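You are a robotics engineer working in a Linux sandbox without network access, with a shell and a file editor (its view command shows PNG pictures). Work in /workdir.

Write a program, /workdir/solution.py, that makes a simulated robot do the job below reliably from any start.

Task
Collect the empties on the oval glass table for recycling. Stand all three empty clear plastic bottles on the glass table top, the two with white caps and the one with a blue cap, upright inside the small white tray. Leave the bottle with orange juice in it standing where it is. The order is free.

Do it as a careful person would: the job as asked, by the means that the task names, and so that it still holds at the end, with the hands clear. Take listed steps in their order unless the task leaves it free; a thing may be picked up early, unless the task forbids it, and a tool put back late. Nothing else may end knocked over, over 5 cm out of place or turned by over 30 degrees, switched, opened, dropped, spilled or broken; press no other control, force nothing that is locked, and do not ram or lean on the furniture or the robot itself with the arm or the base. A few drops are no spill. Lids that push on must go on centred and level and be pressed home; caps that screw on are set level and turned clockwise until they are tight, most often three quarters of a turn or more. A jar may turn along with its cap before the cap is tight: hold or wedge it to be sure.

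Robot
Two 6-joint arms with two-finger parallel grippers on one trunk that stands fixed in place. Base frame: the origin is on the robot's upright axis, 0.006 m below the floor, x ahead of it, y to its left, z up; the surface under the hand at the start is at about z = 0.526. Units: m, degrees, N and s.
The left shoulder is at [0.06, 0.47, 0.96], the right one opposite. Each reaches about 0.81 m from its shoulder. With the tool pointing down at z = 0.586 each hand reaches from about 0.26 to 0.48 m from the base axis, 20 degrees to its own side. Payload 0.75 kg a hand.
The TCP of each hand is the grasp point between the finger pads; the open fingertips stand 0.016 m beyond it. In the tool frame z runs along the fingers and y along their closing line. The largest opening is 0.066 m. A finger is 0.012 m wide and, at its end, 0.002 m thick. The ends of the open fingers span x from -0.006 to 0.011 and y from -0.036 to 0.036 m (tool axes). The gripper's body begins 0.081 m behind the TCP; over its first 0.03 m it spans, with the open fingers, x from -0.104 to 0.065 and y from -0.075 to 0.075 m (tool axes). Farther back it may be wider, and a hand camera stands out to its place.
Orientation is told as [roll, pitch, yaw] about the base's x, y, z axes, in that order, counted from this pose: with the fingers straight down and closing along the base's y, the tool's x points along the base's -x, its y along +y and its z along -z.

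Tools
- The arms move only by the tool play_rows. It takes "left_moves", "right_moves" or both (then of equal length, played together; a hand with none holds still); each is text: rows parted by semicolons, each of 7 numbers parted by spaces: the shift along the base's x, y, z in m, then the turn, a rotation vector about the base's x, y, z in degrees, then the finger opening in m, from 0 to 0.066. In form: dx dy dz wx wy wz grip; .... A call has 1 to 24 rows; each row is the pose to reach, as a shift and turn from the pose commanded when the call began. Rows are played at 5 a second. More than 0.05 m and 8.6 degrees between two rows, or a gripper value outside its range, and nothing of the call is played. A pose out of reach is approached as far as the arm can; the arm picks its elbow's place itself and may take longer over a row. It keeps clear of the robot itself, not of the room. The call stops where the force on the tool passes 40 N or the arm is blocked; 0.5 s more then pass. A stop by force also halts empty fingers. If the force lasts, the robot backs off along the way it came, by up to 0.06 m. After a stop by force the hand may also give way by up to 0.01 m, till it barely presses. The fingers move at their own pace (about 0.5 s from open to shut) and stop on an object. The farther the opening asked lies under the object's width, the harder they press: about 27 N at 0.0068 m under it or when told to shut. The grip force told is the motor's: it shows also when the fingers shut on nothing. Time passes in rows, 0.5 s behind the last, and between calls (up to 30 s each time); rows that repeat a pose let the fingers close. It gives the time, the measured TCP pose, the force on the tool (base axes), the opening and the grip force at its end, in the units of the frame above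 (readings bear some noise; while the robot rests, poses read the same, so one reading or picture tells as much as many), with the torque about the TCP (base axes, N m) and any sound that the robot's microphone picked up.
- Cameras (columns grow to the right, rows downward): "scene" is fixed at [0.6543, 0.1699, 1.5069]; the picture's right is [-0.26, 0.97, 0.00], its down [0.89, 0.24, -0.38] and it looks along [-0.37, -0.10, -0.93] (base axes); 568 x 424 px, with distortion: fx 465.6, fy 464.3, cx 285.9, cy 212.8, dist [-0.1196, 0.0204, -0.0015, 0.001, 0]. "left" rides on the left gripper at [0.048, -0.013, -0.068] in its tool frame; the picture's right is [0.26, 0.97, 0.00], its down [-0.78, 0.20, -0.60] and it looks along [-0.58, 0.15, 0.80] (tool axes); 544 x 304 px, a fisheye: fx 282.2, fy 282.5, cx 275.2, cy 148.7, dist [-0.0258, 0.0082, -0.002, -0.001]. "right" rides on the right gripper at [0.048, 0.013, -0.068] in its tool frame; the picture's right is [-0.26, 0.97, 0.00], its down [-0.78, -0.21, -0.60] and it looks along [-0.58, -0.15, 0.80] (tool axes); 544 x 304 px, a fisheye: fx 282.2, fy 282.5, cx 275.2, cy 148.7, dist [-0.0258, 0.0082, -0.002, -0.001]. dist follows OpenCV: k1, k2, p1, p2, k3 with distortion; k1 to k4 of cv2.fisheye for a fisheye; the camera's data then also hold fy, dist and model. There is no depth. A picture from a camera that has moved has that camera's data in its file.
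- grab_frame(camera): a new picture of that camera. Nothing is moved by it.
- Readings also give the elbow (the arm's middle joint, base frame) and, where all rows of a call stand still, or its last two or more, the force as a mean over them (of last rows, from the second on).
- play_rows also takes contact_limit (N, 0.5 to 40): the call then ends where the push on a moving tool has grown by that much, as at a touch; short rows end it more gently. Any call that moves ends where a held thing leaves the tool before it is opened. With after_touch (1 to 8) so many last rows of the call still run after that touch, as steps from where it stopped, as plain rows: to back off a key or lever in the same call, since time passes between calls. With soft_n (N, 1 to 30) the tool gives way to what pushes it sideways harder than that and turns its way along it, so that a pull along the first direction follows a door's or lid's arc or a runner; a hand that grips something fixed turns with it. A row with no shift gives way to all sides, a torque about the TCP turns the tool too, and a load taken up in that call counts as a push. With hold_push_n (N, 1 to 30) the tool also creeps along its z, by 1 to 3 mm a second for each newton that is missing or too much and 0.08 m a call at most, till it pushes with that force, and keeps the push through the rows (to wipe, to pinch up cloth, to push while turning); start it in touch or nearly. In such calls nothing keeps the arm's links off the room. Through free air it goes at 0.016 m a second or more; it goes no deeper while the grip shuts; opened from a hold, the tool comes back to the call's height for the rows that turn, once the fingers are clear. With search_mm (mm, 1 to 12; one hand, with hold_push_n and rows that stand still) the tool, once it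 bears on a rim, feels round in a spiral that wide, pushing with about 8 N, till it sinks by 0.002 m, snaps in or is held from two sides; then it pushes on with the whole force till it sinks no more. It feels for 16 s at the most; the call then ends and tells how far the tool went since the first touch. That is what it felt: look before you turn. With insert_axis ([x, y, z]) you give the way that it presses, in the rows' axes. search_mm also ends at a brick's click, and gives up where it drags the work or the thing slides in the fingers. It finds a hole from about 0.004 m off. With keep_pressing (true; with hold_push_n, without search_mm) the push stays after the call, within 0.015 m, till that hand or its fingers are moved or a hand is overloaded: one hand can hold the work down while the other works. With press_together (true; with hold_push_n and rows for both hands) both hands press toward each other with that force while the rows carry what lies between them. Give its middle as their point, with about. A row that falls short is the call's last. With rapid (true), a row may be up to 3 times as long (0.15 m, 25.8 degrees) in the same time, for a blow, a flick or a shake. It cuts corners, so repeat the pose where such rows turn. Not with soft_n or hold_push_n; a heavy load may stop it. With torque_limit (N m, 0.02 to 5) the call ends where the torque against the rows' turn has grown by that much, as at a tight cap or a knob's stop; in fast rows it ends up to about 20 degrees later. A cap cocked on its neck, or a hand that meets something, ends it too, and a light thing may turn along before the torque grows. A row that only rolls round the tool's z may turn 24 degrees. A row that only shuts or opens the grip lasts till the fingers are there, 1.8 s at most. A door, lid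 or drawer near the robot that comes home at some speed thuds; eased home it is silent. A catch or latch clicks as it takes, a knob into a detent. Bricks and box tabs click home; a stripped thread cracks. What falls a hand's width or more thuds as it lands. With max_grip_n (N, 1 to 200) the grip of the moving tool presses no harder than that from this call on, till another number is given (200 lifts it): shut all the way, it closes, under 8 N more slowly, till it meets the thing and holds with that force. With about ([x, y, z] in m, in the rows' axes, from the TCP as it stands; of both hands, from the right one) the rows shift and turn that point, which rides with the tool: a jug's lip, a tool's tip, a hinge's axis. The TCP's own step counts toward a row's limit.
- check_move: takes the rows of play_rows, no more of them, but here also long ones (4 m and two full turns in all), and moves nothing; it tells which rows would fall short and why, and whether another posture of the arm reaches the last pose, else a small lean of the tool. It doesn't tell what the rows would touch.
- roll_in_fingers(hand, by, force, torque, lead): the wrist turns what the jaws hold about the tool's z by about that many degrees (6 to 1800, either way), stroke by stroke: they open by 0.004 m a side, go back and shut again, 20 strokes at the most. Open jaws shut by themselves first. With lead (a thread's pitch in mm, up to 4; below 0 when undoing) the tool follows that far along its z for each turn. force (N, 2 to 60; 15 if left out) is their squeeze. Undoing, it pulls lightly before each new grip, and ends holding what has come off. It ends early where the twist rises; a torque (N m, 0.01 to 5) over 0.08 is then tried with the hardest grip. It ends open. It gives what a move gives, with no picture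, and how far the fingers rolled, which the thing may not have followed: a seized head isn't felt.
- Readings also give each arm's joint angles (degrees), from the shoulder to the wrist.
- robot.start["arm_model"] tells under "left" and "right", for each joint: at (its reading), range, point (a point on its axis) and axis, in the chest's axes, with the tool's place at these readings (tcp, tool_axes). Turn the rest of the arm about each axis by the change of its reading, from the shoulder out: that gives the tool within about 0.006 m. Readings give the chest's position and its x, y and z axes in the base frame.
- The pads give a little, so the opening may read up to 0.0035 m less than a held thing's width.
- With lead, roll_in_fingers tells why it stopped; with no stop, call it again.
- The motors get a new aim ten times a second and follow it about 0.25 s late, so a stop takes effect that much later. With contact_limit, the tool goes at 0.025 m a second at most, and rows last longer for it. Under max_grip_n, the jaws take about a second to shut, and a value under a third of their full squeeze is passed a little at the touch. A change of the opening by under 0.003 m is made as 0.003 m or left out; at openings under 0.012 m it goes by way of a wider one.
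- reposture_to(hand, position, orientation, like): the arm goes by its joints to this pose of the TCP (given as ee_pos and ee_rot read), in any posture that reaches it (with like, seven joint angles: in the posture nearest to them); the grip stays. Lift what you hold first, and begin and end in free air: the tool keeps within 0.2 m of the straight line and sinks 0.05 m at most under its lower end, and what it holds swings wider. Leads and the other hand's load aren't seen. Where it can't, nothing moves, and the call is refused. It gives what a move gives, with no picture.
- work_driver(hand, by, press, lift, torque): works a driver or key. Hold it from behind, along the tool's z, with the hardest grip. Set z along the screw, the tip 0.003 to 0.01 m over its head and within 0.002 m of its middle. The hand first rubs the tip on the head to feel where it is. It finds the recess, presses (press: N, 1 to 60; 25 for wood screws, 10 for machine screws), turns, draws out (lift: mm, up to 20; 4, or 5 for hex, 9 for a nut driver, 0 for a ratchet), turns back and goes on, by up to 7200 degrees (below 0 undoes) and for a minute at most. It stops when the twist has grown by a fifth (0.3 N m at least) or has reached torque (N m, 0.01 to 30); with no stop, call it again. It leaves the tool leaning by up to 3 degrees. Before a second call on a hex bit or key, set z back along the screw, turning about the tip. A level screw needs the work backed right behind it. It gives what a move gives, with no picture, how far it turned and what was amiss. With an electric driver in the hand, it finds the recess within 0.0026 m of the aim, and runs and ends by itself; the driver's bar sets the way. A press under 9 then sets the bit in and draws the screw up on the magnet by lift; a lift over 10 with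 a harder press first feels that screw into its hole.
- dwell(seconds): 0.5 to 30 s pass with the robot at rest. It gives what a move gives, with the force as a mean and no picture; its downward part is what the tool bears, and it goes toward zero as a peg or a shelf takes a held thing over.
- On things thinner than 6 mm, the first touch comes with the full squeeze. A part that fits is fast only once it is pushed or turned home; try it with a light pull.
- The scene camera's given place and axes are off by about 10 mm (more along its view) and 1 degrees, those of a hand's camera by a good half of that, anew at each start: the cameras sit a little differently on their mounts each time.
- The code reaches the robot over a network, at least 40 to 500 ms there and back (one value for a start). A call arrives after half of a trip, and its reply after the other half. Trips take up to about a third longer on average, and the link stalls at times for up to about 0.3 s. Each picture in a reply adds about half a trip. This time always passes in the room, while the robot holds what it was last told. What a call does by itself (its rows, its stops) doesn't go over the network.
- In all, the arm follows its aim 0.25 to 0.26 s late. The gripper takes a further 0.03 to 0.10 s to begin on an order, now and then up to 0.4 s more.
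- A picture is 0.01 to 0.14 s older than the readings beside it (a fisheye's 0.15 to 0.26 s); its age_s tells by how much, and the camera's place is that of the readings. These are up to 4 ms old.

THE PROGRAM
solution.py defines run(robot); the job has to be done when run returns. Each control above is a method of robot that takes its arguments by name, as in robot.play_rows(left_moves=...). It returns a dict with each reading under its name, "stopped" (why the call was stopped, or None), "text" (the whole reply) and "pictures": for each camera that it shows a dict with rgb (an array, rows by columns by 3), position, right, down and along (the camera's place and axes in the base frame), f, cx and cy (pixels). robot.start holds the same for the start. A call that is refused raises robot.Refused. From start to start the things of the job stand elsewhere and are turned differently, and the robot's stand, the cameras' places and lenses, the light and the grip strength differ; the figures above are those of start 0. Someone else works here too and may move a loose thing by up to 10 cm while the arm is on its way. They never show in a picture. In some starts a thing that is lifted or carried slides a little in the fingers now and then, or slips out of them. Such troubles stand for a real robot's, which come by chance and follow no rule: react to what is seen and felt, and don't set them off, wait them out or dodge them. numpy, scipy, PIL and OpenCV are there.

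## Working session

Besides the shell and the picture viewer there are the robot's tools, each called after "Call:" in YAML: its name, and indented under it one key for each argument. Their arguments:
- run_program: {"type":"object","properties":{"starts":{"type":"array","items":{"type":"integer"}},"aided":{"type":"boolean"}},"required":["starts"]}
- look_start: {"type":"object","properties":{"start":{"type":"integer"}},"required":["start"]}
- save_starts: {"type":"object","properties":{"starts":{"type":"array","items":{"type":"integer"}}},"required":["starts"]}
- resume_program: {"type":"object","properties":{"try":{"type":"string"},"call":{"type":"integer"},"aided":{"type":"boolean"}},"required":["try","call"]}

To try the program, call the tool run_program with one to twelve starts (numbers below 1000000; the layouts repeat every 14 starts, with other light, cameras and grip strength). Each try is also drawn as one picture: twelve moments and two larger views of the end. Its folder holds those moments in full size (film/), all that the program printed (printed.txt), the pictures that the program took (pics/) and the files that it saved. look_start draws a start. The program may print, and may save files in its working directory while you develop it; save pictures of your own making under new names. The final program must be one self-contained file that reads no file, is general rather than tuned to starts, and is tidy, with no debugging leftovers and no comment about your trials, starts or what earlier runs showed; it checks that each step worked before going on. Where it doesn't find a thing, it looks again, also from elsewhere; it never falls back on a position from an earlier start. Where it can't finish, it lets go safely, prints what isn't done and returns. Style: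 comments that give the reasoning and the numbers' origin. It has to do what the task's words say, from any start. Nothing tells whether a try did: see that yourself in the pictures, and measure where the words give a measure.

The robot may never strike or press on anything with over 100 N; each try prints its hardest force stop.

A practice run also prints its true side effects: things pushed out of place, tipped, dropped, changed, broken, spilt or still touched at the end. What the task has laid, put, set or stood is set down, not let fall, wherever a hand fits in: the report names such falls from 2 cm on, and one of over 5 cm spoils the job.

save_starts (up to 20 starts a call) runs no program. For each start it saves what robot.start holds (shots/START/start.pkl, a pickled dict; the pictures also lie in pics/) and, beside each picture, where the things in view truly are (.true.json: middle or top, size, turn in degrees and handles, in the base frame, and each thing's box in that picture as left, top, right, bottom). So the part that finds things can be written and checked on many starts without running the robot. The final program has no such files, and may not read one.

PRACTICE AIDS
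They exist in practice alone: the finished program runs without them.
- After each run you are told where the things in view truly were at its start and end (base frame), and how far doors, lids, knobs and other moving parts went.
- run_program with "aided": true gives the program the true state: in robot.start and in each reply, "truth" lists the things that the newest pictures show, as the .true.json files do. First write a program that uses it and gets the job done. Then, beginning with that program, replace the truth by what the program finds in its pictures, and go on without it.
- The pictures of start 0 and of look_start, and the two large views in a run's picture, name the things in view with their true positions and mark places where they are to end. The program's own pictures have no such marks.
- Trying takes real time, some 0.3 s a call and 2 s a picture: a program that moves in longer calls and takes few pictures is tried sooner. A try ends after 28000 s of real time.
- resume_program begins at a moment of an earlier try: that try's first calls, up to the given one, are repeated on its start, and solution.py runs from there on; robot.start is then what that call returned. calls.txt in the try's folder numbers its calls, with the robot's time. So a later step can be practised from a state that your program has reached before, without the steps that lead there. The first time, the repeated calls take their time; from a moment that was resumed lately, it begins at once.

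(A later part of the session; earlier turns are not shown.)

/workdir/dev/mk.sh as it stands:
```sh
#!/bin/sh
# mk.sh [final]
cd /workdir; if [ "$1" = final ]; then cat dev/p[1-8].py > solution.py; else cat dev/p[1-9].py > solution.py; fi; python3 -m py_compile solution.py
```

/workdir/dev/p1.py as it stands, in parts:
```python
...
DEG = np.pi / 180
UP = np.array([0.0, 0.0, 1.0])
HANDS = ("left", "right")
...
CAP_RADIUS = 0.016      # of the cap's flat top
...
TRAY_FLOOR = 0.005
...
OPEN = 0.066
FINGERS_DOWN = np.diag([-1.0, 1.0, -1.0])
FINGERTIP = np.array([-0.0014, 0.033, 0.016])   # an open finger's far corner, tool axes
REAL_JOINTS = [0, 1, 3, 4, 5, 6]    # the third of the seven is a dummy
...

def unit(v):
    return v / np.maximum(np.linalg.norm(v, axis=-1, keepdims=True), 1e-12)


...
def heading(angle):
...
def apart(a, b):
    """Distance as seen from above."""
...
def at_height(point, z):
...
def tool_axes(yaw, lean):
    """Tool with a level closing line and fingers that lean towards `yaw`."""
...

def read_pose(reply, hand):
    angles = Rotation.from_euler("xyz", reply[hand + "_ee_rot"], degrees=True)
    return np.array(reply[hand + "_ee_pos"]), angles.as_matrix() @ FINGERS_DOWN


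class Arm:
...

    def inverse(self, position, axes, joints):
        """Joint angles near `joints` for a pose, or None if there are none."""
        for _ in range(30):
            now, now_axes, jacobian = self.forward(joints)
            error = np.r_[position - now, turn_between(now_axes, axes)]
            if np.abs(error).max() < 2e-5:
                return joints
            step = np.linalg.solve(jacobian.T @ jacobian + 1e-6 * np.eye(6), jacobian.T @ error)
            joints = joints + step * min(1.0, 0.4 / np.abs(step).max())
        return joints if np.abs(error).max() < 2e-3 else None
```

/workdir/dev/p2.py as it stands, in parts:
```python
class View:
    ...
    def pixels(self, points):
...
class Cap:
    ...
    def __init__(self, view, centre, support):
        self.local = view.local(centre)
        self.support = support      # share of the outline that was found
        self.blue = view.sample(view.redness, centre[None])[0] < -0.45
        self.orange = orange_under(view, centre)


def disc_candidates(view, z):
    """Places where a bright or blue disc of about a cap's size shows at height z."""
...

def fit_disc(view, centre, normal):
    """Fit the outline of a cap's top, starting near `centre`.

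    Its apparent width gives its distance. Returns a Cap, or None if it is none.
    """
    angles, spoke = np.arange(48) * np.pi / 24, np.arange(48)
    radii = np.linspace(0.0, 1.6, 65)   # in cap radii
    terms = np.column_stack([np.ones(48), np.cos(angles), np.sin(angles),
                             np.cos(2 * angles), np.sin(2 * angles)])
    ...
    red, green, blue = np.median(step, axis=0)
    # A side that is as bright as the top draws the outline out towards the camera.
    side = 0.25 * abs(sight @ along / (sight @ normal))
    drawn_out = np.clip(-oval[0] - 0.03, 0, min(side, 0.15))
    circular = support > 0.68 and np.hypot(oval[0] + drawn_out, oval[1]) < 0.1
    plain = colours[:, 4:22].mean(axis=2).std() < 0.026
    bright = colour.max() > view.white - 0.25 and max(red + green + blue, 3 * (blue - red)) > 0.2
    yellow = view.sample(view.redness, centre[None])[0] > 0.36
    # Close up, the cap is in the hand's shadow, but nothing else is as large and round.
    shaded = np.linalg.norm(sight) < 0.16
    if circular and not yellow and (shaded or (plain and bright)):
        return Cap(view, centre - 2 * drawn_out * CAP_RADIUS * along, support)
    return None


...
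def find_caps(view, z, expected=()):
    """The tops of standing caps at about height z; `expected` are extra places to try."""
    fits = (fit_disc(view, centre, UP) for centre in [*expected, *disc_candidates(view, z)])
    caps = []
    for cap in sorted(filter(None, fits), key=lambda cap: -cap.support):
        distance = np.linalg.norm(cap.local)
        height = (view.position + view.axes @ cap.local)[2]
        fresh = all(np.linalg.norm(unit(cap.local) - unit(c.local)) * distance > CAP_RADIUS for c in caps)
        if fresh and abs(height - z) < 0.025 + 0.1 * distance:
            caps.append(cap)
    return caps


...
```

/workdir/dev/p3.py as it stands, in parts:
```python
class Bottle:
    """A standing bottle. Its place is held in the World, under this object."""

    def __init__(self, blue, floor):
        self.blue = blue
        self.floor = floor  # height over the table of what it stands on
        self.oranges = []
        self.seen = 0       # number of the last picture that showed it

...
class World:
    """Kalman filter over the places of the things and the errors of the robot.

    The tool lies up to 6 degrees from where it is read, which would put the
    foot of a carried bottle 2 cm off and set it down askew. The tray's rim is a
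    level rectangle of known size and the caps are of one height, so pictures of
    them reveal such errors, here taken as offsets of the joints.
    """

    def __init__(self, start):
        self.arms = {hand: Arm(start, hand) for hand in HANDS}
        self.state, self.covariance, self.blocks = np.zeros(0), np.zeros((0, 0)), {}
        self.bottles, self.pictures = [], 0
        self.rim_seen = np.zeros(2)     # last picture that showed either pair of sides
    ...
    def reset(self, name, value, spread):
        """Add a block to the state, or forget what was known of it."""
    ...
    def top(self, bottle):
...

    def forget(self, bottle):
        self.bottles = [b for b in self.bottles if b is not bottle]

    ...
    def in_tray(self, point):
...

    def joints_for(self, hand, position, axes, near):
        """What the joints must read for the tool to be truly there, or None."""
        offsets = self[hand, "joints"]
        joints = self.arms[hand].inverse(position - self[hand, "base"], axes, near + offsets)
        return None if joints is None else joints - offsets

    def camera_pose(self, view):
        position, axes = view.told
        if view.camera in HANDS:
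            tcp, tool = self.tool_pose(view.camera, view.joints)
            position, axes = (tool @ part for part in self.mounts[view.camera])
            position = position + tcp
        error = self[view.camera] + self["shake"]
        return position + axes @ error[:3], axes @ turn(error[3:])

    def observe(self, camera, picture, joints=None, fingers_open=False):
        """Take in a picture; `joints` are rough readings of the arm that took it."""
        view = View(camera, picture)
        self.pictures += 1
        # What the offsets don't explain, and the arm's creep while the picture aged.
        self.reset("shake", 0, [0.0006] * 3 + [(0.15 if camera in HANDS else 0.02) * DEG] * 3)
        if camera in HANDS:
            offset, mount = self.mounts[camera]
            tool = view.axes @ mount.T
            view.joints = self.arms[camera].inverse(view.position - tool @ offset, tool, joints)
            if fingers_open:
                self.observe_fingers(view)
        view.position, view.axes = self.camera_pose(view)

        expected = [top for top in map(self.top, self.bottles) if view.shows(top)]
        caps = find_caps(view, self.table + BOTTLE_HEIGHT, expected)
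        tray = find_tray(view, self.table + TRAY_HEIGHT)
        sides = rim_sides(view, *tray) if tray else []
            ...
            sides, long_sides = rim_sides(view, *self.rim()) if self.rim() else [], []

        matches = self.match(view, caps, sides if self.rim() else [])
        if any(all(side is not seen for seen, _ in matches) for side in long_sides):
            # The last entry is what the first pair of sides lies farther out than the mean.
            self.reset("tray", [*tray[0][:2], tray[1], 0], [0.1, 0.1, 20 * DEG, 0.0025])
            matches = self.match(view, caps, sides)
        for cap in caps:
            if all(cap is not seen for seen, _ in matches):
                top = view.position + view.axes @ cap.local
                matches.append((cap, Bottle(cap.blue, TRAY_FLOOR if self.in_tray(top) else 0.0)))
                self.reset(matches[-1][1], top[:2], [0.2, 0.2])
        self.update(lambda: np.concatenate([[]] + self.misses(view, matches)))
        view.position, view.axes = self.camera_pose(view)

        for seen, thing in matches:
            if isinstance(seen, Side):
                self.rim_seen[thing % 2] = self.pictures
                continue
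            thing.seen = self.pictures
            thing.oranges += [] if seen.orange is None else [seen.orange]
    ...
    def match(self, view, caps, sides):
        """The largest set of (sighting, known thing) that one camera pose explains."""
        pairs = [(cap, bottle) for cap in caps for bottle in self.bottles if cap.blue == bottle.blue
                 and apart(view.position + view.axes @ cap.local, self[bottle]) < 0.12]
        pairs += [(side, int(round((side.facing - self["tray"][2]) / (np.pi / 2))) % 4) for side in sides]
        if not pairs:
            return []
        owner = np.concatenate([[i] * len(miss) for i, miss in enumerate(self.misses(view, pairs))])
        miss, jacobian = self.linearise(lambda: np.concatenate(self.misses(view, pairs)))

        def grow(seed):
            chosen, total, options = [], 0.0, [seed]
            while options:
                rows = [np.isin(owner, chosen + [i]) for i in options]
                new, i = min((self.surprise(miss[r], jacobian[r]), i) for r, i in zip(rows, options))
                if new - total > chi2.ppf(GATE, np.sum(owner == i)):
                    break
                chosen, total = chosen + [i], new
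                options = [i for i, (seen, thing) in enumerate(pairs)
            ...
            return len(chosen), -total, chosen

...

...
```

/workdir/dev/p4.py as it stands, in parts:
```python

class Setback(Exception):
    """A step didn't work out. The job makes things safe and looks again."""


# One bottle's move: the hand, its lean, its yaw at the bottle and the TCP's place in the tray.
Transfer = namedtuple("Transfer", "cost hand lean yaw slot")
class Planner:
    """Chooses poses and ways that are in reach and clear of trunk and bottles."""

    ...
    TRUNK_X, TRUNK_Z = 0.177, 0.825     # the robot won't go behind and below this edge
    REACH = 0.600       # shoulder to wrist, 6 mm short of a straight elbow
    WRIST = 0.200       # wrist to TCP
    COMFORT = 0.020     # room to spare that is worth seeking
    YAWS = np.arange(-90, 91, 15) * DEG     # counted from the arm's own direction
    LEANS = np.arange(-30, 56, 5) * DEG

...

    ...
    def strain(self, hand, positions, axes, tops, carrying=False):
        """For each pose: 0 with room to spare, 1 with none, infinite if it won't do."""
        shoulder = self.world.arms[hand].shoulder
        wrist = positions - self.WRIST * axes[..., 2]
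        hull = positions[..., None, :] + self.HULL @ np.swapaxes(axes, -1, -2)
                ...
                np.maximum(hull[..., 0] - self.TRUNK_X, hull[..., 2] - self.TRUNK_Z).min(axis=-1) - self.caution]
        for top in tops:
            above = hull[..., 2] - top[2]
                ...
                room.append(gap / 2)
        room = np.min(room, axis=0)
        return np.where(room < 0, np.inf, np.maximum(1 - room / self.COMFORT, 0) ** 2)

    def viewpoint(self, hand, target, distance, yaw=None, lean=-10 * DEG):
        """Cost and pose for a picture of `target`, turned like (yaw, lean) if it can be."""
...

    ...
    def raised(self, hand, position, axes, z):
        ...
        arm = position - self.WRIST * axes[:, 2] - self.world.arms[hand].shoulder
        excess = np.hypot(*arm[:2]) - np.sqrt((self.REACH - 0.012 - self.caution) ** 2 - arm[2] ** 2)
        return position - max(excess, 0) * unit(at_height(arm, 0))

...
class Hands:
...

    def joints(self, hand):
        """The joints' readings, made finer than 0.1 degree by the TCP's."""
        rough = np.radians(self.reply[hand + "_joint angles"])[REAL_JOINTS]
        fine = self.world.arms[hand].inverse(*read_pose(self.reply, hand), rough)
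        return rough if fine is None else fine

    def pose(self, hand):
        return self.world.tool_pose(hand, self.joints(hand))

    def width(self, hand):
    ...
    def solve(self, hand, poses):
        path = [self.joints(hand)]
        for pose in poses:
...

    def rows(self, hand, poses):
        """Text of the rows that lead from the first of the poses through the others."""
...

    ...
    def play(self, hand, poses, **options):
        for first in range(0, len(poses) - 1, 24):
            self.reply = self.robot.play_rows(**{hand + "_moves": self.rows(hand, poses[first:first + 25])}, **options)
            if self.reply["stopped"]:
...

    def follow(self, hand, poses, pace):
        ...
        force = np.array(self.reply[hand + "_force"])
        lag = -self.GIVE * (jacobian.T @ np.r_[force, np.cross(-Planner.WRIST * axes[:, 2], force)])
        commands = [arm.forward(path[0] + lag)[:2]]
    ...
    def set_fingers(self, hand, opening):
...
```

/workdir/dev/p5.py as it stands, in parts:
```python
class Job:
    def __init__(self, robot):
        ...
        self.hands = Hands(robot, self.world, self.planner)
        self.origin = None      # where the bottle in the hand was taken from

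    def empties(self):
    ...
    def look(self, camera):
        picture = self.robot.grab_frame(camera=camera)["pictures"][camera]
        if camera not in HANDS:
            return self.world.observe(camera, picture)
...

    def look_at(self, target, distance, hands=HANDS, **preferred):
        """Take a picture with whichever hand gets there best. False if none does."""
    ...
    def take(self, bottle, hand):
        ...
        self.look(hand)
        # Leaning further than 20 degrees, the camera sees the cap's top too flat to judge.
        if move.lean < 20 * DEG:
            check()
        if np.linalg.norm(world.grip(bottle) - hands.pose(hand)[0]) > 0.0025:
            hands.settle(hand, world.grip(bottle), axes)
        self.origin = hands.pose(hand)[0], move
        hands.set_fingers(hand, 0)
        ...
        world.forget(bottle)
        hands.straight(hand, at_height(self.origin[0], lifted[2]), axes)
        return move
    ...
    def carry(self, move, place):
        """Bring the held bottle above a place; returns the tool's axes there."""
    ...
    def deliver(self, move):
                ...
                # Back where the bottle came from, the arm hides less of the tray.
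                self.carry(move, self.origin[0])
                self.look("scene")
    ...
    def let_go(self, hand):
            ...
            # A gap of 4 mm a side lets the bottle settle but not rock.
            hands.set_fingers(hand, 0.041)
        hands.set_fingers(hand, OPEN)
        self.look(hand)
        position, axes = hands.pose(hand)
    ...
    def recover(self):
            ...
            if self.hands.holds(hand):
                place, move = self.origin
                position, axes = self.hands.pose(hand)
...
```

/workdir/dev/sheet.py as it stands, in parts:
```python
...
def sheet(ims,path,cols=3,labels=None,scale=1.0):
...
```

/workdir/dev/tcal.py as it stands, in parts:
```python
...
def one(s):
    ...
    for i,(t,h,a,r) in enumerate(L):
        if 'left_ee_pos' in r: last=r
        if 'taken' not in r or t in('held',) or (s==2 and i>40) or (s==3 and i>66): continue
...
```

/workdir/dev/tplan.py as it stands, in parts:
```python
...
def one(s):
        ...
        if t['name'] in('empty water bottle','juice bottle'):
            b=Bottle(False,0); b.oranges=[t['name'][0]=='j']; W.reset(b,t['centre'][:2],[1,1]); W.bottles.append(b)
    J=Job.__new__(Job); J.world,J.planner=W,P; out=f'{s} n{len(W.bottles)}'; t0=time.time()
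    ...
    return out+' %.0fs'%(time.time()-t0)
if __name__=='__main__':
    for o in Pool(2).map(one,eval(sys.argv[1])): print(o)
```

```bash
cd /workdir && cat > dev/lg.py <<'E'
"""lib: load(run,start) -> log [(stack,method,kwargs,reply,state)];  CLI: lg.py RUN START [from to] prints calls; lg.py RUN START pics i j k -> my/a.png"""
import pickle,sys,glob,time,json; sys.path.insert(0,'/workdir/dev')
exec(''.join(open(f).read() for f in sorted(glob.glob('/workdir/dev/p[1-8].py'))))
from sheet import *
cv2.setNumThreads(1); np.set_printoptions(precision=3,suppress=True,linewidth=170)
def load(run,s): return pickle.load(open(glob.glob(f'/workdir/runs/{int(run):03d}_start{s}/log.pkl')[0],'rb'))
def pic(l): return l[3]['pictures'][l[2]['camera']]
def replay(L,upto):
    """World as it was before call `upto`; also returns a function that observes call i"""
    W=World(L[0][3])
    def obs(i):
        last=[l[3] for l in L[:i] if 'left_ee_pos' in l[3]][-1]; h=L[i][2]['camera']
        return W.observe(h,pic(L[i]),*((np.radians(last[h+'_joint angles'])[REAL_JOINTS],last[h+'_width']>.065) if h in HANDS else ()))
    for i in range(upto):
        if L[i][1]=='grab_frame': obs(i)
    return W,obs
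def show(L,i):
    t,m,kw,r,st=L[i]
    if m=='grab_frame':
        n=L[min(i+1,len(L)-1)][4]; k=sum(l[1]=='grab_frame' for l in L[:i+1])
        print(i,t,kw['camera'],[(b[0][0],*np.round(b[1],3).tolist()) for b in n['bottles'] if b[2]==k],n.get('tray',np.zeros(3))[:3])
    elif m=='play_rows':
        h=[k for k in kw if 'moves' in k][0][:-6]; print(i,t,h[0],np.array(r[h+'_ee_pos']),r[h+'_ee_rot'],r[h+'_force'],r[h+'_width'],r['stopped'] or '','SHORT' if 'short by' in r['text'] else '')
    else: print(i,t,m,r['text'][:60] if m!='start' else '')
if __name__=='__main__':
    L=load(*sys.argv[1:3]); a=sys.argv[3:]
    if a[:1]==['pics']: sheet([pic(L[int(i)])['rgb'] for i in a[1:]],'/workdir/my/a.png',3,a[1:],0.7)
    else:
        for i in range(*(map(int,a) if a else [len(L)])): show(L,i)
E
python3 dev/lg.py 8 15 | grep -E "look" | head -24; python3 dev/lg.py 8 16 36 44; python3 - <<'E'
import sys; sys.path.insert(0,'dev')
from lg import *
L=load(8,16); print(L[-1][3]['text'][:400]); print(L[-1][3]['right_joint angles'])
E
```

```text
4 survey/look scene [('j', 0.355, -0.336), ('w', 0.43, -0.497), ('b', 0.504, -0.583), ('w', 0.461, -0.196)] [ 0.642 -0.376  0.825]
5 take/look_at/travel r [ 0.557 -0.357  0.923] [-0.3, 10.8, 9.0] [-25.1, -6.3, -4.5] 0.066  
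6 take/look_at/look right [('b', 0.498, -0.586)] [ 0.636 -0.379  0.829]
7 take/look_at/travel r [ 0.401 -0.488  0.892] [-1.8, 8.9, -3.5] [14.9, 1.1, -1.8] 0.066  
8 take/look_at/look right [('w', 0.452, -0.2), ('b', 0.496, -0.588), ('w', 0.422, -0.502)] [ 0.633 -0.381  0.83 ]
9 take/look_at/travel r [ 0.409 -0.501  0.796] [-1.8, -0.5, -2.7] [3.4, 1.0, 5.9] 0.066  
10 take/look_at/look right [('b', 0.497, -0.589), ('w', 0.422, -0.503)] [ 0.634 -0.382  0.83 ]
14 take/look right [('w', 0.423, -0.503)] [ 0.634 -0.382  0.83 ]
18 deliver/look scene [('w', 0.453, -0.202), ('j', 0.348, -0.342)] [ 0.634 -0.382  0.83 ]
19 deliver/look right [] [ 0.634 -0.382  0.828]
35 deliver/set_down/let_go/look right [('w', 0.642, -0.45)] [ 0.634 -0.382  0.828]
38 survey/look scene [('w', 0.641, -0.45), ('b', 0.496, -0.588), ('w', 0.453, -0.201), ('j', 0.347, -0.341)] [ 0.634 -0.382  0.827]
39 take/look_at/travel r [ 0.552 -0.364  0.92 ] [-2.9, 10.1, 8.6] [-22.5, -5.3, -3.7] 0.0657  
40 take/look_at/look right [('w', 0.641, -0.45), ('b', 0.496, -0.589)] [ 0.634 -0.383  0.827]
41 take/look_at/travel r [ 0.428 -0.204  0.887] [-2.2, 9.3, 35.1] [16.8, 11.2, -2.0] 0.0657  
42 take/look_at/look right [('w', 0.64, -0.45), ('w', 0.452, -0.202)] [ 0.633 -0.383  0.826]
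43 take/look_at/travel r [ 0.442 -0.207  0.797] [-2.0, -0.7, 36.4] [2.3, 2.8, 4.9] 0.0657  
44 take/look_at/look right [('w', 0.452, -0.202)] [ 0.633 -0.383  0.826]
48 take/look right [('u', 0.417, -0.213)] [ 0.632 -0.381  0.828]
50 recover/let_go/look right [('u', 0.418, -0.212)] [ 0.632 -0.381  0.829]
53 survey/look scene [('w', 0.452, -0.2), ('w', 0.641, -0.449), ('b', 0.495, -0.589), ('j', 0.345, -0.34)] [ 0.632 -0.381  0.829]
54 take/look_at/travel r [ 0.551 -0.364  0.918] [-2.6, 10.5, 8.8] [-22.9, -6.1, -4.4] 0.0657  
55 take/look_at/look right [('w', 0.641, -0.449), ('b', 0.495, -0.589)] [ 0.632 -0.381  0.828]
56 take/look_at/travel r [ 0.428 -0.207  0.884] [-2.1, 9.5, 35.3] [16.5, 11.5, -1.6] 0.0657  
36 deliver/set_down/touch_down r [0.232 0.047 0.732] [-1.7, -2.2, 168.5] [-5.1, -16.7, 5.7] 0.0307  
37 deliver/set_down/touch_down r [0.232 0.047 0.732] [-1.7, -2.2, 168.5] [-5.9, -16.3, 5.6] 0.0307  
38 deliver/set_down/let_go/set_fingers r [0.232 0.048 0.732] [-1.7, -2.3, 168.4] [-6.6, -17.9, 5.2] 0.0406  
39 deliver/set_down/let_go/set_fingers r [0.233 0.049 0.732] [-1.8, -2.1, 168.4] [-6.1, -19.6, 5.5] 0.0657  
40 deliver/set_down/let_go/look right [('w', 0.237, 0.045)] [0.274 0.097 0.124]
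41 deliver/set_down/let_go/straight r [0.234 0.052 0.794] [-2.1, -1.9, 168.2] [-0.4, -1.8, -8.2] 0.0657  
42 survey/park/travel r [ 0.474 -0.191  0.878] [-1.8, 0.3, -152.1] [15.0, 10.7, -3.0] 0.0657  SHORT
43 survey/park/travel r [ 0.471 -0.196  0.879] [-1.3, 0.1, -151.9] [11.7, 7.8, -3.7] 0.0657  SHORT
time: 93.2
left_ee_pos: [0.2119, 0.7295, 0.9989]
left_ee_rot: [0.1, -0.2, 60.0]
left_force: [1.8, 0.2, -6.9]
left_moment: [0.25, -0.23, 0.06]
left_width: 0.066
left_gripper_force: 0.0
left_joint angles: [-59.6, -9.8, 0.0, 112.7, -0.1, 76.9, 0.4]
left_elbow: [0.0639, 0.477, 1.266]
right_ee_pos: [0.4726, -0.2114, 0.8844]
right_ee_rot: [1.2, 0.1, -151.6]
right_force: [15.8, 10.9, -1.7]
right_moment: 
[32.6, 30.9, 0.0, 79.2, -1.3, 69.9, -175.5]
```

```bash
cd /workdir && cat > /tmp/a.py <<'E'
import sys; sys.path.insert(0,'dev')
from lg import *
ims=[];lab=[]
def ring(v,im,c,col):
    uv=v.pixels(c+CAP_RADIUS*np.array([heading(a) for a in np.arange(48)*np.pi/24]))
    for p in uv: cv2.circle(im,tuple(p.round().astype(int).tolist()),1,col,-1)
for s in(15,14):
    L=load(8,s); W,obs=replay(L,0); n=0
    for i,l in enumerate(L):
        if l[1]!='grab_frame': continue
        tops=[W.top(b) for b in W.bottles]; v=obs(i)
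        if (l[0]=='take/look' and (s==14 or i<70)) or (s==14 and 'take' in l[0] and i>50):
            im=pic(l)['rgb'].copy()
            for t in tops: ring(v,im,t,(0,255,0))
            for b in W.bottles:
                if b.seen==W.pictures: ring(v,im,W.top(b),(255,0,0))
            ims.append(im); lab.append(f'{s} {i}')
        if s==15 and i>70: break
sheet(ims[:12],'my/a.png',4,lab,0.65)
E
python3 /tmp/a.py; python3 dev/lg.py 8 14 64 75
```

```text
64 take/look left [('u', 0.417, -0.141)] [0.535 0.206 0.913]
65 take/set_fingers l [ 0.417 -0.137  0.729] [-4.8, -39.1, -52.0] [2.2, -4.3, 0.0] 0.0289  
66 take/straight l [ 0.421 -0.143  0.857] [-4.6, -38.8, -52.0] [-1.2, 2.8, -7.4] 0.0289  
67 recover/straight l [ 0.42  -0.142  0.859] [-4.7, -38.7, -51.9] [-4.2, 6.8, -8.3] 0.0289  
68 recover/straight l [ 0.42  -0.142  0.856] [-4.7, -38.9, -51.9] [11.6, -20.1, 0.3] 0.0289  
69 recover/straight l [ 0.42  -0.142  0.856] [-4.7, -38.9, -51.9] [12.1, -20.1, 0.2] 0.0289  
70 recover/straight l [ 0.42  -0.142  0.857] [-4.7, -38.9, -51.9] [-12.0, 17.8, -3.5] 0.0289  
71 recover/straight l [ 0.42  -0.141  0.856] [-4.7, -38.6, -52.0] [-8.6, 14.0, -2.4] 0.0289  
72 recover/straight l [ 0.42  -0.141  0.856] [-4.7, -38.6, -52.0] [4.2, -7.6, 0.0] 0.0289  
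73 recover/straight l [ 0.42  -0.141  0.856] [-4.6, -38.5, -52.0] [-11.3, 18.7, -2.7] 0.0289  
74 recover/straight l [ 0.42  -0.141  0.858] [-4.7, -38.7, -52.0] [-11.6, 20.2, -2.9] 0.0289  
```

View /workdir/my/a.png

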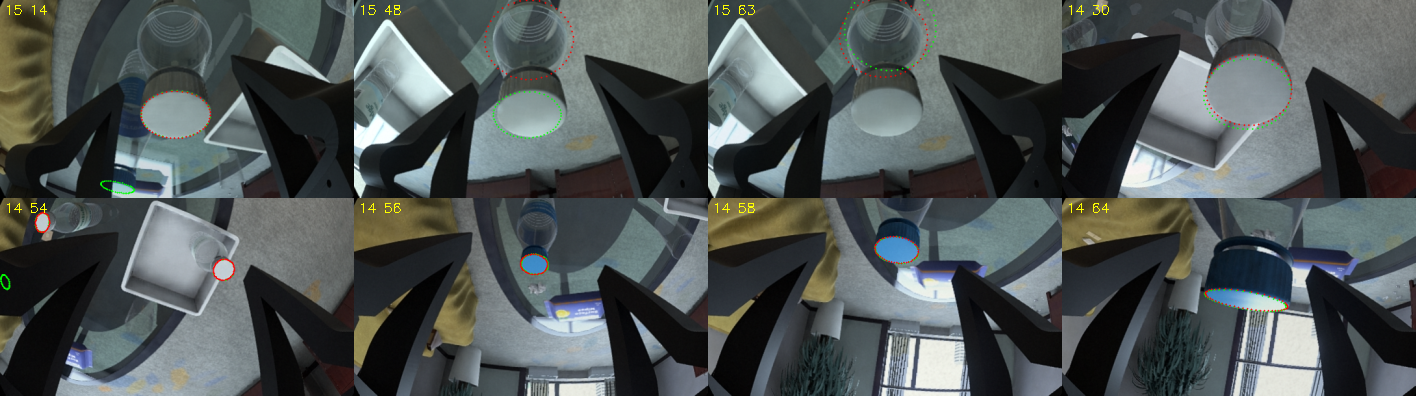

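```bash
cd /workdir && cat > dev/ed.py <<'E'
def ed(name,*pairs):
    p=f'/workdir/dev/{name}.py'; s=open(p).read()
    for a,b in zip(pairs[::2],pairs[1::2]):
        if isinstance(a,tuple):
            i=s.index(a[0]); j=s.index(a[1],i) if a[1] else len(s); s=s[:i]+b+s[j:]
        else:
            assert s.count(a)==1,(s.count(a),a); s=s.replace(a,b)
    open(p,'w').write(s)
E
python3 - <<'E'
import sys; sys.path.insert(0,'/workdir/dev')
from ed import ed
ed('p1','''    def inverse(self, position, axes, joints):
        """Joint angles near `joints` for a pose, or None if there are none."""
''','''    def inverse(self, position, axes):
        """Joint angles for a pose, with the elbow up and the wrist not flipped."""
        bearing = np.arctan2(*(position - self.shoulder)[1::-1])
        twist = (tool_yaw(axes) - bearing + np.pi) % (2 * np.pi) - np.pi
        joints = np.array([-bearing, 0.4, 1.3, 0.0, 1.2, twist])
''','''                return joints
            step''','''                break
            step''','''        return joints if np.abs(error).max() < 2e-3 else None
''','''        if np.abs(error).max() > 2e-3:
            raise Setback("a pose is out of reach")
        return joints
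''','def read_pose(','''def tool_yaw(axes):
    return np.arctan2(-axes[0, 1], axes[1, 1])


def read_pose(''','def unit(','''class Setback(Exception):
    """A step didn't work out. The job makes things safe and looks again."""


def unit(''')
ed('p2','def fit_disc(view, centre, normal):','def fit_disc(view, centre, normal, expected=False):',
'''    # Close up, the cap is in the hand's shadow, but nothing else is as large and round.
    shaded = np.linalg.norm(sight) < 0.16
''','''    # Close up, the cap lies in the hand's shadow.
    shaded = expected and np.linalg.norm(sight) < 0.16
''','''    fits = (fit_disc(view, centre, UP) for centre in [*expected, *disc_candidates(view, z)])
''','''    fits = [fit_disc(view, centre, UP, expected=True) for centre in expected]
    fits += [fit_disc(view, centre, UP) for centre in disc_candidates(view, z)]
''',"[0] < -0.45","[0] < -0.35")
ed('p3',('    def joints_for','    def camera_pose'),'''    def joints_for(self, hand, position, axes):
        """What the joints must read for the tool to be truly there."""
        return self.arms[hand].inverse(position - self[hand, "base"], axes) - self[hand, "joints"]

''','''picture, joints=None, fingers_open=False):
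        """Take in a picture; `joints` are rough readings of the arm that took it."""''','''picture, fingers_open=False):
        """Take in a picture. Returns its view, placed where the camera truly was."""''',"tool @ offset, tool, joints)","tool @ offset, tool)",
'''            if all(cap is not seen for seen, _ in matches):
                top = view.position + view.axes @ cap.local
''','''            top = view.position + view.axes @ cap.local
            if all(seen is not cap and (isinstance(seen, Side) or np.linalg.norm(seen.local - cap.local) > 0.05)
                   for seen, _ in matches):
''','''        pairs = [(cap, bottle) for cap in caps for bottle in self.bottles if cap.blue == bottle.blue
''','''        # Glare can bleach a cap that is seen flat from close up, so colour doesn't count there.
        pairs = [(cap, bottle) for cap in caps for bottle in self.bottles
                 if (cap.blue == bottle.blue or np.linalg.norm(cap.local) < 0.1)
''')
ed('p4',('class Setback','# One bottle'),'',('    def joints(self','    def pose('),'''    def joints(self, hand):
        """The joints' readings, taken from the TCP's, which are finer."""
        return self.world.arms[hand].inverse(*read_pose(self.reply, hand))

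''',('        path = [self.joints(hand)]','    def rows'),'''        return [self.joints(hand)] + [self.world.joints_for(hand, *pose) for pose in poses]

''','''    COMFORT = 0.020     # room to spare that is worth seeking
''','','0 with room to spare, 1 with none, infinite','0 with 2 cm to spare, 3 with nothing, infinite',
('        room = np.min(room, axis=0)','    def viewpoint'),'''        # The limits have 5 mm in hand, so that a move once begun can be ended.
        return np.interp(np.min(room, axis=0), (-0.005, 0, 0.006, 0.012, 0.02), (20, 3, 0.5, 0.15, 0), left=np.inf)

''')
ed('p5',('        if camera not in HANDS:','    def look_at'),'''        return self.world.observe(camera, picture, camera in HANDS and self.hands.width(camera) > OPEN - 0.001)

''',("        # Leaning further than 20","        if np.linalg.norm(world.grip"),'',
'''        self.origin = None      # where the bottle in the hand was taken from
''','''        self.held = None        # the bottle in the hand, where it was gripped, and its move
''',"self.origin = hands.pose(hand)[0], move","grip = hands.pose(hand)[0]\n        self.held = bottle, grip, move",
"at_height(self.origin[0], lifted[2])","at_height(grip, lifted[2])","self.carry(move, self.origin[0])","self.carry(move, self.held[1])","place, move = self.origin","_, place, move = self.held",
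'''            hands.set_fingers(hand, 0.041)
''','''            hands.set_fingers(hand, 0.041)
            world.put(self.held[0], hands.pose(hand)[0], 0.006)
''')
ed('p3','''    def forget(self''','''    def put(self, bottle, place, spread):
        """Note that a bottle stands at about this place."""
        self.reset(bottle, place[:2], [spread] * 2)
        bottle.floor = TRAY_FLOOR if self.in_tray(place) else 0.0
        self.bottles = [bottle] + [b for b in self.bottles if b is not bottle]

    def forget(self''','''Bottle(cap.blue, TRAY_FLOOR if self.in_tray(top) else 0.0)))
                self.reset(matches[-1][1], top[:2], [0.2, 0.2])''','''Bottle(cap.blue)))
                self.put(matches[-1][1], top, 0.2)''','blue, floor):','blue):','self.floor = floor  #','self.floor = 0.0    #')
ed('lg',"*((np.radians(last[h+'_joint angles'])[REAL_JOINTS],last[h+'_width']>.065) if h in HANDS else ()))","h in HANDS and last[h+'_width']>.065)")
ed('tplan',"Bottle(False,0)","Bottle(False)")
E
cat > /tmp/a.py <<'E'
import sys; sys.path.insert(0,'dev')
from lg import *
L=load(8,15); W=World(L[0][3]); P=Planner(W); rng=np.random.default_rng(0); bad=n=0; Q=[]
for k in range(6000):
    h=HANDS[k%2]; p=rng.uniform([.1,-.9,.6],[.9,.9,1.05]); R=tool_axes(P.bearing(h,p)+rng.choice(P.YAWS),rng.choice(P.LEANS))
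    if P.strain(h,p,R,[])>3: continue
    n+=1
    try: q=W.arms[h].inverse(p,R); Q.append(q)
    except Setback: bad+=1
print(n,bad,np.percentile(np.degrees(Q),[0,.3,1,99,99.7,100],axis=0))
E
python3 /tmp/a.py; dev/mk.sh
```

```text
1544 0 [[-251.387 -149.299   27.313 -159.616  -54.161 -347.979]
 [ -96.974 -129.308   28.213 -148.926  -40.797 -323.383]
 [ -81.714  -33.942   31.415 -126.371  -19.892 -303.514]
 [  85.438   78.756  152.474  123.199  111.15   306.928]
 [  96.49    83.031  156.091  155.297  129.484  324.134]
 [ 270.242   88.653  160.27   179.994  204.782  336.616]]
```

Call:
run_program:
  starts: [15,14,16,17]
  aided: true

```text
start 15: the program ran to its end; ended at 11 s after 4 calls; force stops 0; side effects: none; picture: runs/009_start15/film.png
truly, at the start (base frame, m): empty water bottle middle [0.498, -0.591, 0.632], turned 34.0 degrees; white tray middle [0.637, -0.385, 0.566], turned -43.0 degrees; empty water bottle middle [0.424, -0.505, 0.632], turned 150.0 degrees; empty water bottle middle [0.456, -0.204, 0.632], turned 165.0 degrees; bottle cap middle [0.349, -0.343, 0.735], turned -166.0 degrees; bottle cap middle [0.424, -0.505, 0.735], turned 150.0 degrees; bottle cap middle [0.498, -0.591, 0.735], turned 34.0 degrees; bottle cap middle [0.456, -0.204, 0.735], turned 165.0 degrees; juice bottle middle [0.349, -0.343, 0.632], turned -166.0 degrees
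truly, at the end (base frame, m): empty water bottle middle [0.498, -0.591, 0.632], turned 34.0 degrees; white tray middle [0.637, -0.385, 0.566], turned -43.0 degrees; empty water bottle middle [0.424, -0.505, 0.632], turned 150.0 degrees; empty water bottle middle [0.456, -0.204, 0.632], turned 165.0 degrees; bottle cap middle [0.424, -0.505, 0.735], turned 150.0 degrees; bottle cap middle [0.498, -0.591, 0.735], turned 34.0 degrees
vey()
    ~~~~~~~~~~~^^
  File "solution.py", line 1018, in survey
    self.look("scene")
    ~~~~~~~~~^^^^^^^^^
  File "solution.py", line 988, in look
    return self.world.observe(camera, picture, camera in HANDS and self.hands.width(camera) > OPEN - 0.001)
           ~~~~~~~~~~~~~~~~~~^^^^^^^^^^^^^^^^^^^^^^^^^^^^^^^^^^^^^^^^^^^^^^^^^^^^^^^^^^^^^^^^^^^^^^^^^^^^^^
  File "solution.py", line 569, in observe
    caps = find_caps(view, self.table + BOTTLE_HEIGHT, expected)
  File "solution.py", line 332, in find_caps
    fits += [fit_disc(view, centre, UP) for centre in disc_candidates(view, z)]
             ~~~~~~~~^^^^^^^^^^^^^^^^^^
  File "solution.py", line 311, in fit_disc
    shaded = expected and np.linalg.norm(sight) < 0.16
             ^^^^^^^^^^^^^^^^^^^^^^^^^^^^^^^^^^^^^^^^^
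ValueError: The truth value of an array with more than one element is ambiguous. Use a.any() or a.all()

start 14: the program ran to its end; ended at 12 s after 4 calls; force stops 0; side effects: none; picture: runs/009_start14/film.png
truly, at the start (base frame, m): empty water bottle middle [0.416, -0.137, 0.632], turned -160.0 degrees; white tray middle [0.531, 0.211, 0.566], turned 143.0 degrees; empty water bottle middle [0.359, 0.026, 0.632], turned 161.0 degrees; empty water bottle middle [0.397, 0.325, 0.632], turned -69.0 degrees; bottle cap middle [0.359, 0.026, 0.735], turned 161.0 degrees; bottle cap middle [0.397, 0.325, 0.735], turned -69.0 degrees; bottle cap middle [0.416, -0.137, 0.735], turned -160.0 degrees; bottle cap middle [0.235, 0.186, 0.735], turned -166.0 degrees; juice bottle middle [0.235, 0.186, 0.632], turned -166.0 degrees
truly, at the end (base frame, m): empty water bottle middle [0.416, -0.137, 0.632], turned -160.0 degrees; white tray middle [0.531, 0.211, 0.566], turned 143.0 degrees; empty water bottle middle [0.359, 0.026, 0.632], turned 161.0 degrees; empty water bottle middle [0.397, 0.325, 0.632], turned -69.0 degrees
vey()
    ~~~~~~~~~~~^^
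  File "solution.py", line 1018, in survey
    self.look("scene")
    ~~~~~~~~~^^^^^^^^^
  File "solution.py", line 988, in look
    return self.world.observe(camera, picture, camera in HANDS and self.hands.width(camera) > OPEN - 0.001)
           ~~~~~~~~~~~~~~~~~~^^^^^^^^^^^^^^^^^^^^^^^^^^^^^^^^^^^^^^^^^^^^^^^^^^^^^^^^^^^^^^^^^^^^^^^^^^^^^^
  File "solution.py", line 569, in observe
    caps = find_caps(view, self.table + BOTTLE_HEIGHT, expected)
  File "solution.py", line 332, in find_caps
    fits += [fit_disc(view, centre, UP) for centre in disc_candidates(view, z)]
             ~~~~~~~~^^^^^^^^^^^^^^^^^^
  File "solution.py", line 311, in fit_disc
    shaded = expected and np.linalg.norm(sight) < 0.16
             ^^^^^^^^^^^^^^^^^^^^^^^^^^^^^^^^^^^^^^^^^
ValueError: The truth value of an array with more than one element is ambiguous. Use a.any() or a.all()

start 16: the program ran to its end; ended at 12 s after 4 calls; force stops 0; side effects: none; picture: runs/009_start16/film.png
truly, at the start (base frame, m): empty water bottle middle [0.287, 0.438, 0.626], turned -104.0 degrees; white tray middle [0.273, 0.091, 0.56], turned 98.0 degrees; empty water bottle middle [0.4, 0.268, 0.626], turned 166.0 degrees; empty water bottle middle [0.443, -0.094, 0.626], turned 125.0 degrees; bottle cap middle [0.287, 0.438, 0.729], turned -104.0 degrees; bottle cap middle [0.447, 0.006, 0.729], turned -24.0 degrees; bottle cap middle [0.443, -0.094, 0.729], turned 125.0 degrees; bottle cap middle [0.4, 0.268, 0.729], turned 166.0 degrees; juice bottle middle [0.447, 0.006, 0.626], turned -24.0 degrees; used glass middle [0.181, 0.393, 0.57], turned 6.0 degrees; crumpled tissue middle [0.469, 0.686, 0.531]; pack of surface wipes middle [0.322, 0.738, 0.546], turned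 21.0 degrees
truly, at the end (base frame, m): empty water bottle middle [0.287, 0.438, 0.626], turned -104.0 degrees; white tray middle [0.273, 0.091, 0.56], turned 98.0 degrees; empty water bottle middle [0.4, 0.268, 0.626], turned 166.0 degrees; empty water bottle middle [0.443, -0.094, 0.626], turned 125.0 degrees; bottle cap middle [0.287, 0.438, 0.729], turned -104.0 degrees
vey()
    ~~~~~~~~~~~^^
  File "solution.py", line 1018, in survey
    self.look("scene")
    ~~~~~~~~~^^^^^^^^^
  File "solution.py", line 988, in look
    return self.world.observe(camera, picture, camera in HANDS and self.hands.width(camera) > OPEN - 0.001)
           ~~~~~~~~~~~~~~~~~~^^^^^^^^^^^^^^^^^^^^^^^^^^^^^^^^^^^^^^^^^^^^^^^^^^^^^^^^^^^^^^^^^^^^^^^^^^^^^^
  File "solution.py", line 569, in observe
    caps = find_caps(view, self.table + BOTTLE_HEIGHT, expected)
  File "solution.py", line 332, in find_caps
    fits += [fit_disc(view, centre, UP) for centre in disc_candidates(view, z)]
             ~~~~~~~~^^^^^^^^^^^^^^^^^^
  File "solution.py", line 311, in fit_disc
    shaded = expected and np.linalg.norm(sight) < 0.16
             ^^^^^^^^^^^^^^^^^^^^^^^^^^^^^^^^^^^^^^^^^
ValueError: The truth value of an array with more than one element is ambiguous. Use a.any() or a.all()

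start 17: the program ran to its end; ended at 11 s after 4 calls; force stops 0; side effects: none; picture: runs/009_start17/film.png
truly, at the start (base frame, m): empty water bottle middle [0.432, -0.071, 0.631], turned -35.0 degrees; white tray middle [0.505, 0.151, 0.565], turned -90.0 degrees; empty water bottle middle [0.241, 0.011, 0.631], turned -83.0 degrees; empty water bottle middle [0.306, 0.286, 0.631], turned -33.0 degrees; bottle cap middle [0.306, 0.286, 0.734], turned -33.0 degrees; bottle cap middle [0.241, 0.011, 0.734], turned -83.0 degrees; bottle cap middle [0.432, -0.071, 0.734], turned -35.0 degrees; bottle cap middle [0.213, 0.197, 0.734], turned -170.0 degrees; juice bottle middle [0.213, 0.197, 0.631], turned -170.0 degrees
truly, at the end (base frame, m): empty water bottle middle [0.432, -0.071, 0.631], turned -35.0 degrees; white tray middle [0.505, 0.151, 0.565], turned -90.0 degrees; empty water bottle middle [0.241, 0.011, 0.631], turned -83.0 degrees; empty water bottle middle [0.306, 0.286, 0.631], turned -33.0 degrees
vey()
    ~~~~~~~~~~~^^
  File "solution.py", line 1018, in survey
    self.look("scene")
    ~~~~~~~~~^^^^^^^^^
  File "solution.py", line 988, in look
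    return self.world.observe(camera, picture, camera in HANDS and self.hands.width(camera) > OPEN - 0.001)
           ~~~~~~~~~~~~~~~~~~^^^^^^^^^^^^^^^^^^^^^^^^^^^^^^^^^^^^^^^^^^^^^^^^^^^^^^^^^^^^^^^^^^^^^^^^^^^^^^
  File "solution.py", line 569, in observe
    caps = find_caps(view, self.table + BOTTLE_HEIGHT, expected)
  File "solution.py", line 332, in find_caps
    fits += [fit_disc(view, centre, UP) for centre in disc_candidates(view, z)]
             ~~~~~~~~^^^^^^^^^^^^^^^^^^
  File "solution.py", line 311, in fit_disc
    shaded = expected and np.linalg.norm(sight) < 0.16
             ^^^^^^^^^^^^^^^^^^^^^^^^^^^^^^^^^^^^^^^^^
ValueError: The truth value of an array with more than one element is ambiguous. Use a.any() or a.all()
```

```bash
cd /workdir && python3 - <<'E'
import sys; sys.path.insert(0,'/workdir/dev')
from ed import ed
ed('p2','normal, expected=False):','normal, known=False):','shaded = expected and','shaded = known and','UP, expected=True)','UP, known=True)')
ed('p4',('        shoulder = self.world.arms[hand].shoulder\n        wrist','        for top in tops:'),'''        wrist = positions - self.WRIST * axes[..., 2] - self.world.arms[hand].shoulder
        reach, out = np.linalg.norm(wrist, axis=-1), apart(wrist, (0, 0))
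        # Upper arm and forearm, 0.303 m each, lie `fold` above and below the line to the wrist.
        slope, fold = np.arctan2(wrist[..., 2], out), np.arccos(np.minimum(reach / 0.606, 1))
        bend = slope - fold - np.arctan2(axes[..., 2, 2], (axes[..., :2, 2] * wrist[..., :2]).sum(axis=-1) / out)
        hull = positions[..., None, :] + self.HULL @ np.swapaxes(axes, -1, -2)
        room = [0.600 - reach, out - 0.16,                  # the elbow neither straight nor folded
                0.15 * (slope + fold - 11.5 * DEG),         # the shoulder's limit, at 0.15 m a radian
                0.15 * np.minimum(bend - 12 * DEG, 120 * DEG - bend),   # the wrist neither straight nor at its limit
                np.maximum(hull[..., 0] - self.TRUNK_X, hull[..., 2] - self.TRUNK_Z).min(axis=-1)]
        room = [np.min(room, axis=0) - self.caution]
''','''    REACH = 0.600       # shoulder to wrist, 6 mm short of a straight elbow
''','',"(self.REACH - 0.012 - self.caution)","(0.587 - self.caution)")
E
sed -i 's/if P.strain(h,p,R,\[\])>3/if P.strain(h,p,R,[])>30/' /tmp/a.py; python3 /tmp/a.py; python3 dev/tplan.py "[0,1,3,6,8,12,13]"; python3 -c "
import sys; sys.path.insert(0,'dev')
from lg import *
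L=load(8,15); W,obs=replay(L,52); print([(b.kind,W[b]) for b in W.bottles])"; dev/mk.sh
```

```text
1310 0 [[-251.387 -149.299   18.176  -73.223   10.906 -347.979]
 [ -97.337 -132.929   21.387  -68.72    12.306 -326.902]
 [ -86.254  -35.552   29.439  -62.245   15.798 -305.297]
 [  86.449   67.927  151.747   74.055  111.151  309.441]
 [  97.927   69.237  155.181  146.739  132.206  325.137]
 [ 270.242   69.445  157.939  179.994  204.782  336.616]]
0 n4 | l c2.89 l45 y0 gap96 det3 up0 v0.0,0.4,0.7 | l c0.00 l0 y0 gap71 det0 up0 v0.0,0.0,0.0 | l c0.12 l0 y0 gap27 det1 up0 v0.0,0.0,0.0 1s
1 n4 | r c0.00 l0 y0 gap36 det0 up0 v0.0,0.0,0.0 | r c0.06 l5 y0 gap36 det1 up0 v0.0,0.0,0.0 | r c0.16 l5 y0 gap27 det0 up0 v0.0,0.0,0.0 1s
3 n4 | l c0.69 l25 y0 gap146 det0 up0 v0.0,0.3,0.4 | l c0.11 l5 y-90 gap71 det0 up0 v0.0,0.0,0.3 | l c0.12 l0 y0 gap26 det0 up0 v0.0,0.0,0.0 1s
6 n4 | l c0.10 l10 y0 gap63 det0 up0 v0.1,0.2,0.2 | l c0.05 l0 y0 gap37 det0 up0 v0.1,0.0,0.0 | r c0.83 l30 y-60 gap26 det0 up0 v0.3,0.0,0.0 1s
8 n4 | r c0.30 l15 y0 gap44 det0 up0 v0.0,0.2,0.3 | r c0.03 l0 y0 gap37 det0 up0 v0.0,0.0,0.0 | r c0.15 l5 y0 gap26 det0 up0 v0.0,0.0,0.0 1s
12 n4 | r c0.00 l0 y0 gap90 det0 up0 v0.0,0.0,0.0 | r c0.69 l25 y0 gap71 det0 up0 v0.0,0.3,0.4 | r c0.19 l0 y0 gap27 det0 up0 v0.0,0.0,0.0 1s
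13 n4 | r c0.58 l25 y-30 gap94 det0 up0 v0.1,0.0,0.0 | l c0.57 l25 y-60 gap61 det0 up0 v0.3,0.0,0.0 | r c0.12 l0 y0 gap26 det0 up0 v0.1,0.0,0.0 1s
[('white', array([ 0.452, -0.201])), ('white', array([ 0.64, -0.45])), ('blue', array([ 0.494, -0.589])), ('juice', array([ 0.346, -0.341])), ('white', array([ 0.421, -0.502]))]
```

```bash
cd /workdir && python3 - <<'E'
import sys; sys.path.insert(0,'/workdir/dev')
from ed import ed
ed('p1',"np.arctan2(*(position - self.shoulder)[1::-1])","np.arctan2(*(position - WRIST * axes[:, 2] - self.shoulder)[1::-1])","FINGERS_DOWN = ","WRIST = 0.200           # from the wrist to the TCP\nFINGERS_DOWN = ")
s=open('dev/p4.py').read().replace("    WRIST = 0.200       # wrist to TCP\n","").replace("self.WRIST","WRIST").replace("Planner.WRIST","WRIST"); open('dev/p4.py','w').write(s)
E
sed -i 's/uniform(\[.1,/uniform([.2,/' /tmp/a.py; python3 /tmp/a.py; dev/mk.sh
```

```text
1374 0 [[ -95.372 -146.564  -13.641 -334.577    8.854 -328.504]
 [ -79.268  -33.719   22.25   -72.258   12.432 -314.634]
 [ -69.971  -29.722   26.701  -65.544   14.649 -294.828]
 [  78.451   68.482  149.362   72.155  114.03   306.957]
 [  82.868   69.151  153.657   76.837  118.64   324.433]
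 [  91.03    90.927  157.778  108.025  140.772  344.786]]
```

Call:
run_program:
  starts: [14,16]
  aided: true

```text
start 14: the program ran to its end; ended at 193 s after 112 calls; force stops 0; side effects: none; picture: runs/010_start14/film.png
truly, at the start (base frame, m): empty water bottle middle [0.416, -0.137, 0.632], turned -160.0 degrees; white tray middle [0.531, 0.211, 0.566], turned 143.0 degrees; empty water bottle middle [0.359, 0.026, 0.632], turned 161.0 degrees; empty water bottle middle [0.397, 0.325, 0.632], turned -69.0 degrees; bottle cap middle [0.359, 0.026, 0.735], turned 161.0 degrees; bottle cap middle [0.397, 0.325, 0.735], turned -69.0 degrees; bottle cap middle [0.416, -0.137, 0.735], turned -160.0 degrees; bottle cap middle [0.235, 0.186, 0.735], turned -166.0 degrees; juice bottle middle [0.235, 0.186, 0.632], turned -166.0 degrees
truly, at the end (base frame, m): empty water bottle middle [0.541, 0.144, 0.637], turned -74.0 degrees; white tray middle [0.531, 0.211, 0.566], turned 143.0 degrees; empty water bottle middle [0.465, 0.207, 0.637], turned -176.0 degrees; empty water bottle middle [0.52, 0.275, 0.637], turned -69.0 degrees
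All three empties stand in the tray.

start 16: the program ran to its end; ended at 333 s after 142 calls; force stops 0; side effects: none; picture: runs/010_start16/film.png
truly, at the start (base frame, m): empty water bottle middle [0.287, 0.438, 0.626], turned -104.0 degrees; white tray middle [0.273, 0.091, 0.56], turned 98.0 degrees; empty water bottle middle [0.4, 0.268, 0.626], turned 166.0 degrees; empty water bottle middle [0.443, -0.094, 0.626], turned 125.0 degrees; bottle cap middle [0.287, 0.438, 0.729], turned -104.0 degrees; bottle cap middle [0.447, 0.006, 0.729], turned -24.0 degrees; bottle cap middle [0.443, -0.094, 0.729], turned 125.0 degrees; bottle cap middle [0.4, 0.268, 0.729], turned 166.0 degrees; juice bottle middle [0.447, 0.006, 0.626], turned -24.0 degrees; used glass middle [0.181, 0.393, 0.57], turned 6.0 degrees; crumpled tissue middle [0.469, 0.686, 0.531]; pack of surface wipes middle [0.322, 0.738, 0.546], turned 21.0 degrees
truly, at the end (base frame, m): empty water bottle middle [0.321, 0.05, 0.631], turned -154.0 degrees; white tray middle [0.273, 0.091, 0.56], turned 98.0 degrees; empty water bottle middle [0.312, 0.142, 0.631], turned 143.0 degrees; empty water bottle middle [0.443, -0.094, 0.626], turned 125.0 degrees; used glass middle [0.181, 0.393, 0.57], turned 6.0 degrees; pack of surface wipes middle [0.322, 0.738, 0.546], turned 21.0 degrees; bottle cap middle [0.312, 0.142, 0.734], turned 143.0 degrees
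Looking again: a pose is out of reach
Looking again: the empty bottle isn't where it was
Looking again: the empty bottle isn't where it was
Looking again: the empty bottle isn't where it was
Looking again: the empty bottle isn't where it was
Looking again: a pose is out of reach
Looking again: the empty bottle isn't where it was
Looking again: a pose is out of reach
Looking again: a pose is out of reach
Looking again: the empty bottle isn't where it was
Not done: only 2 of the three empties were seen standing in the tray.
```

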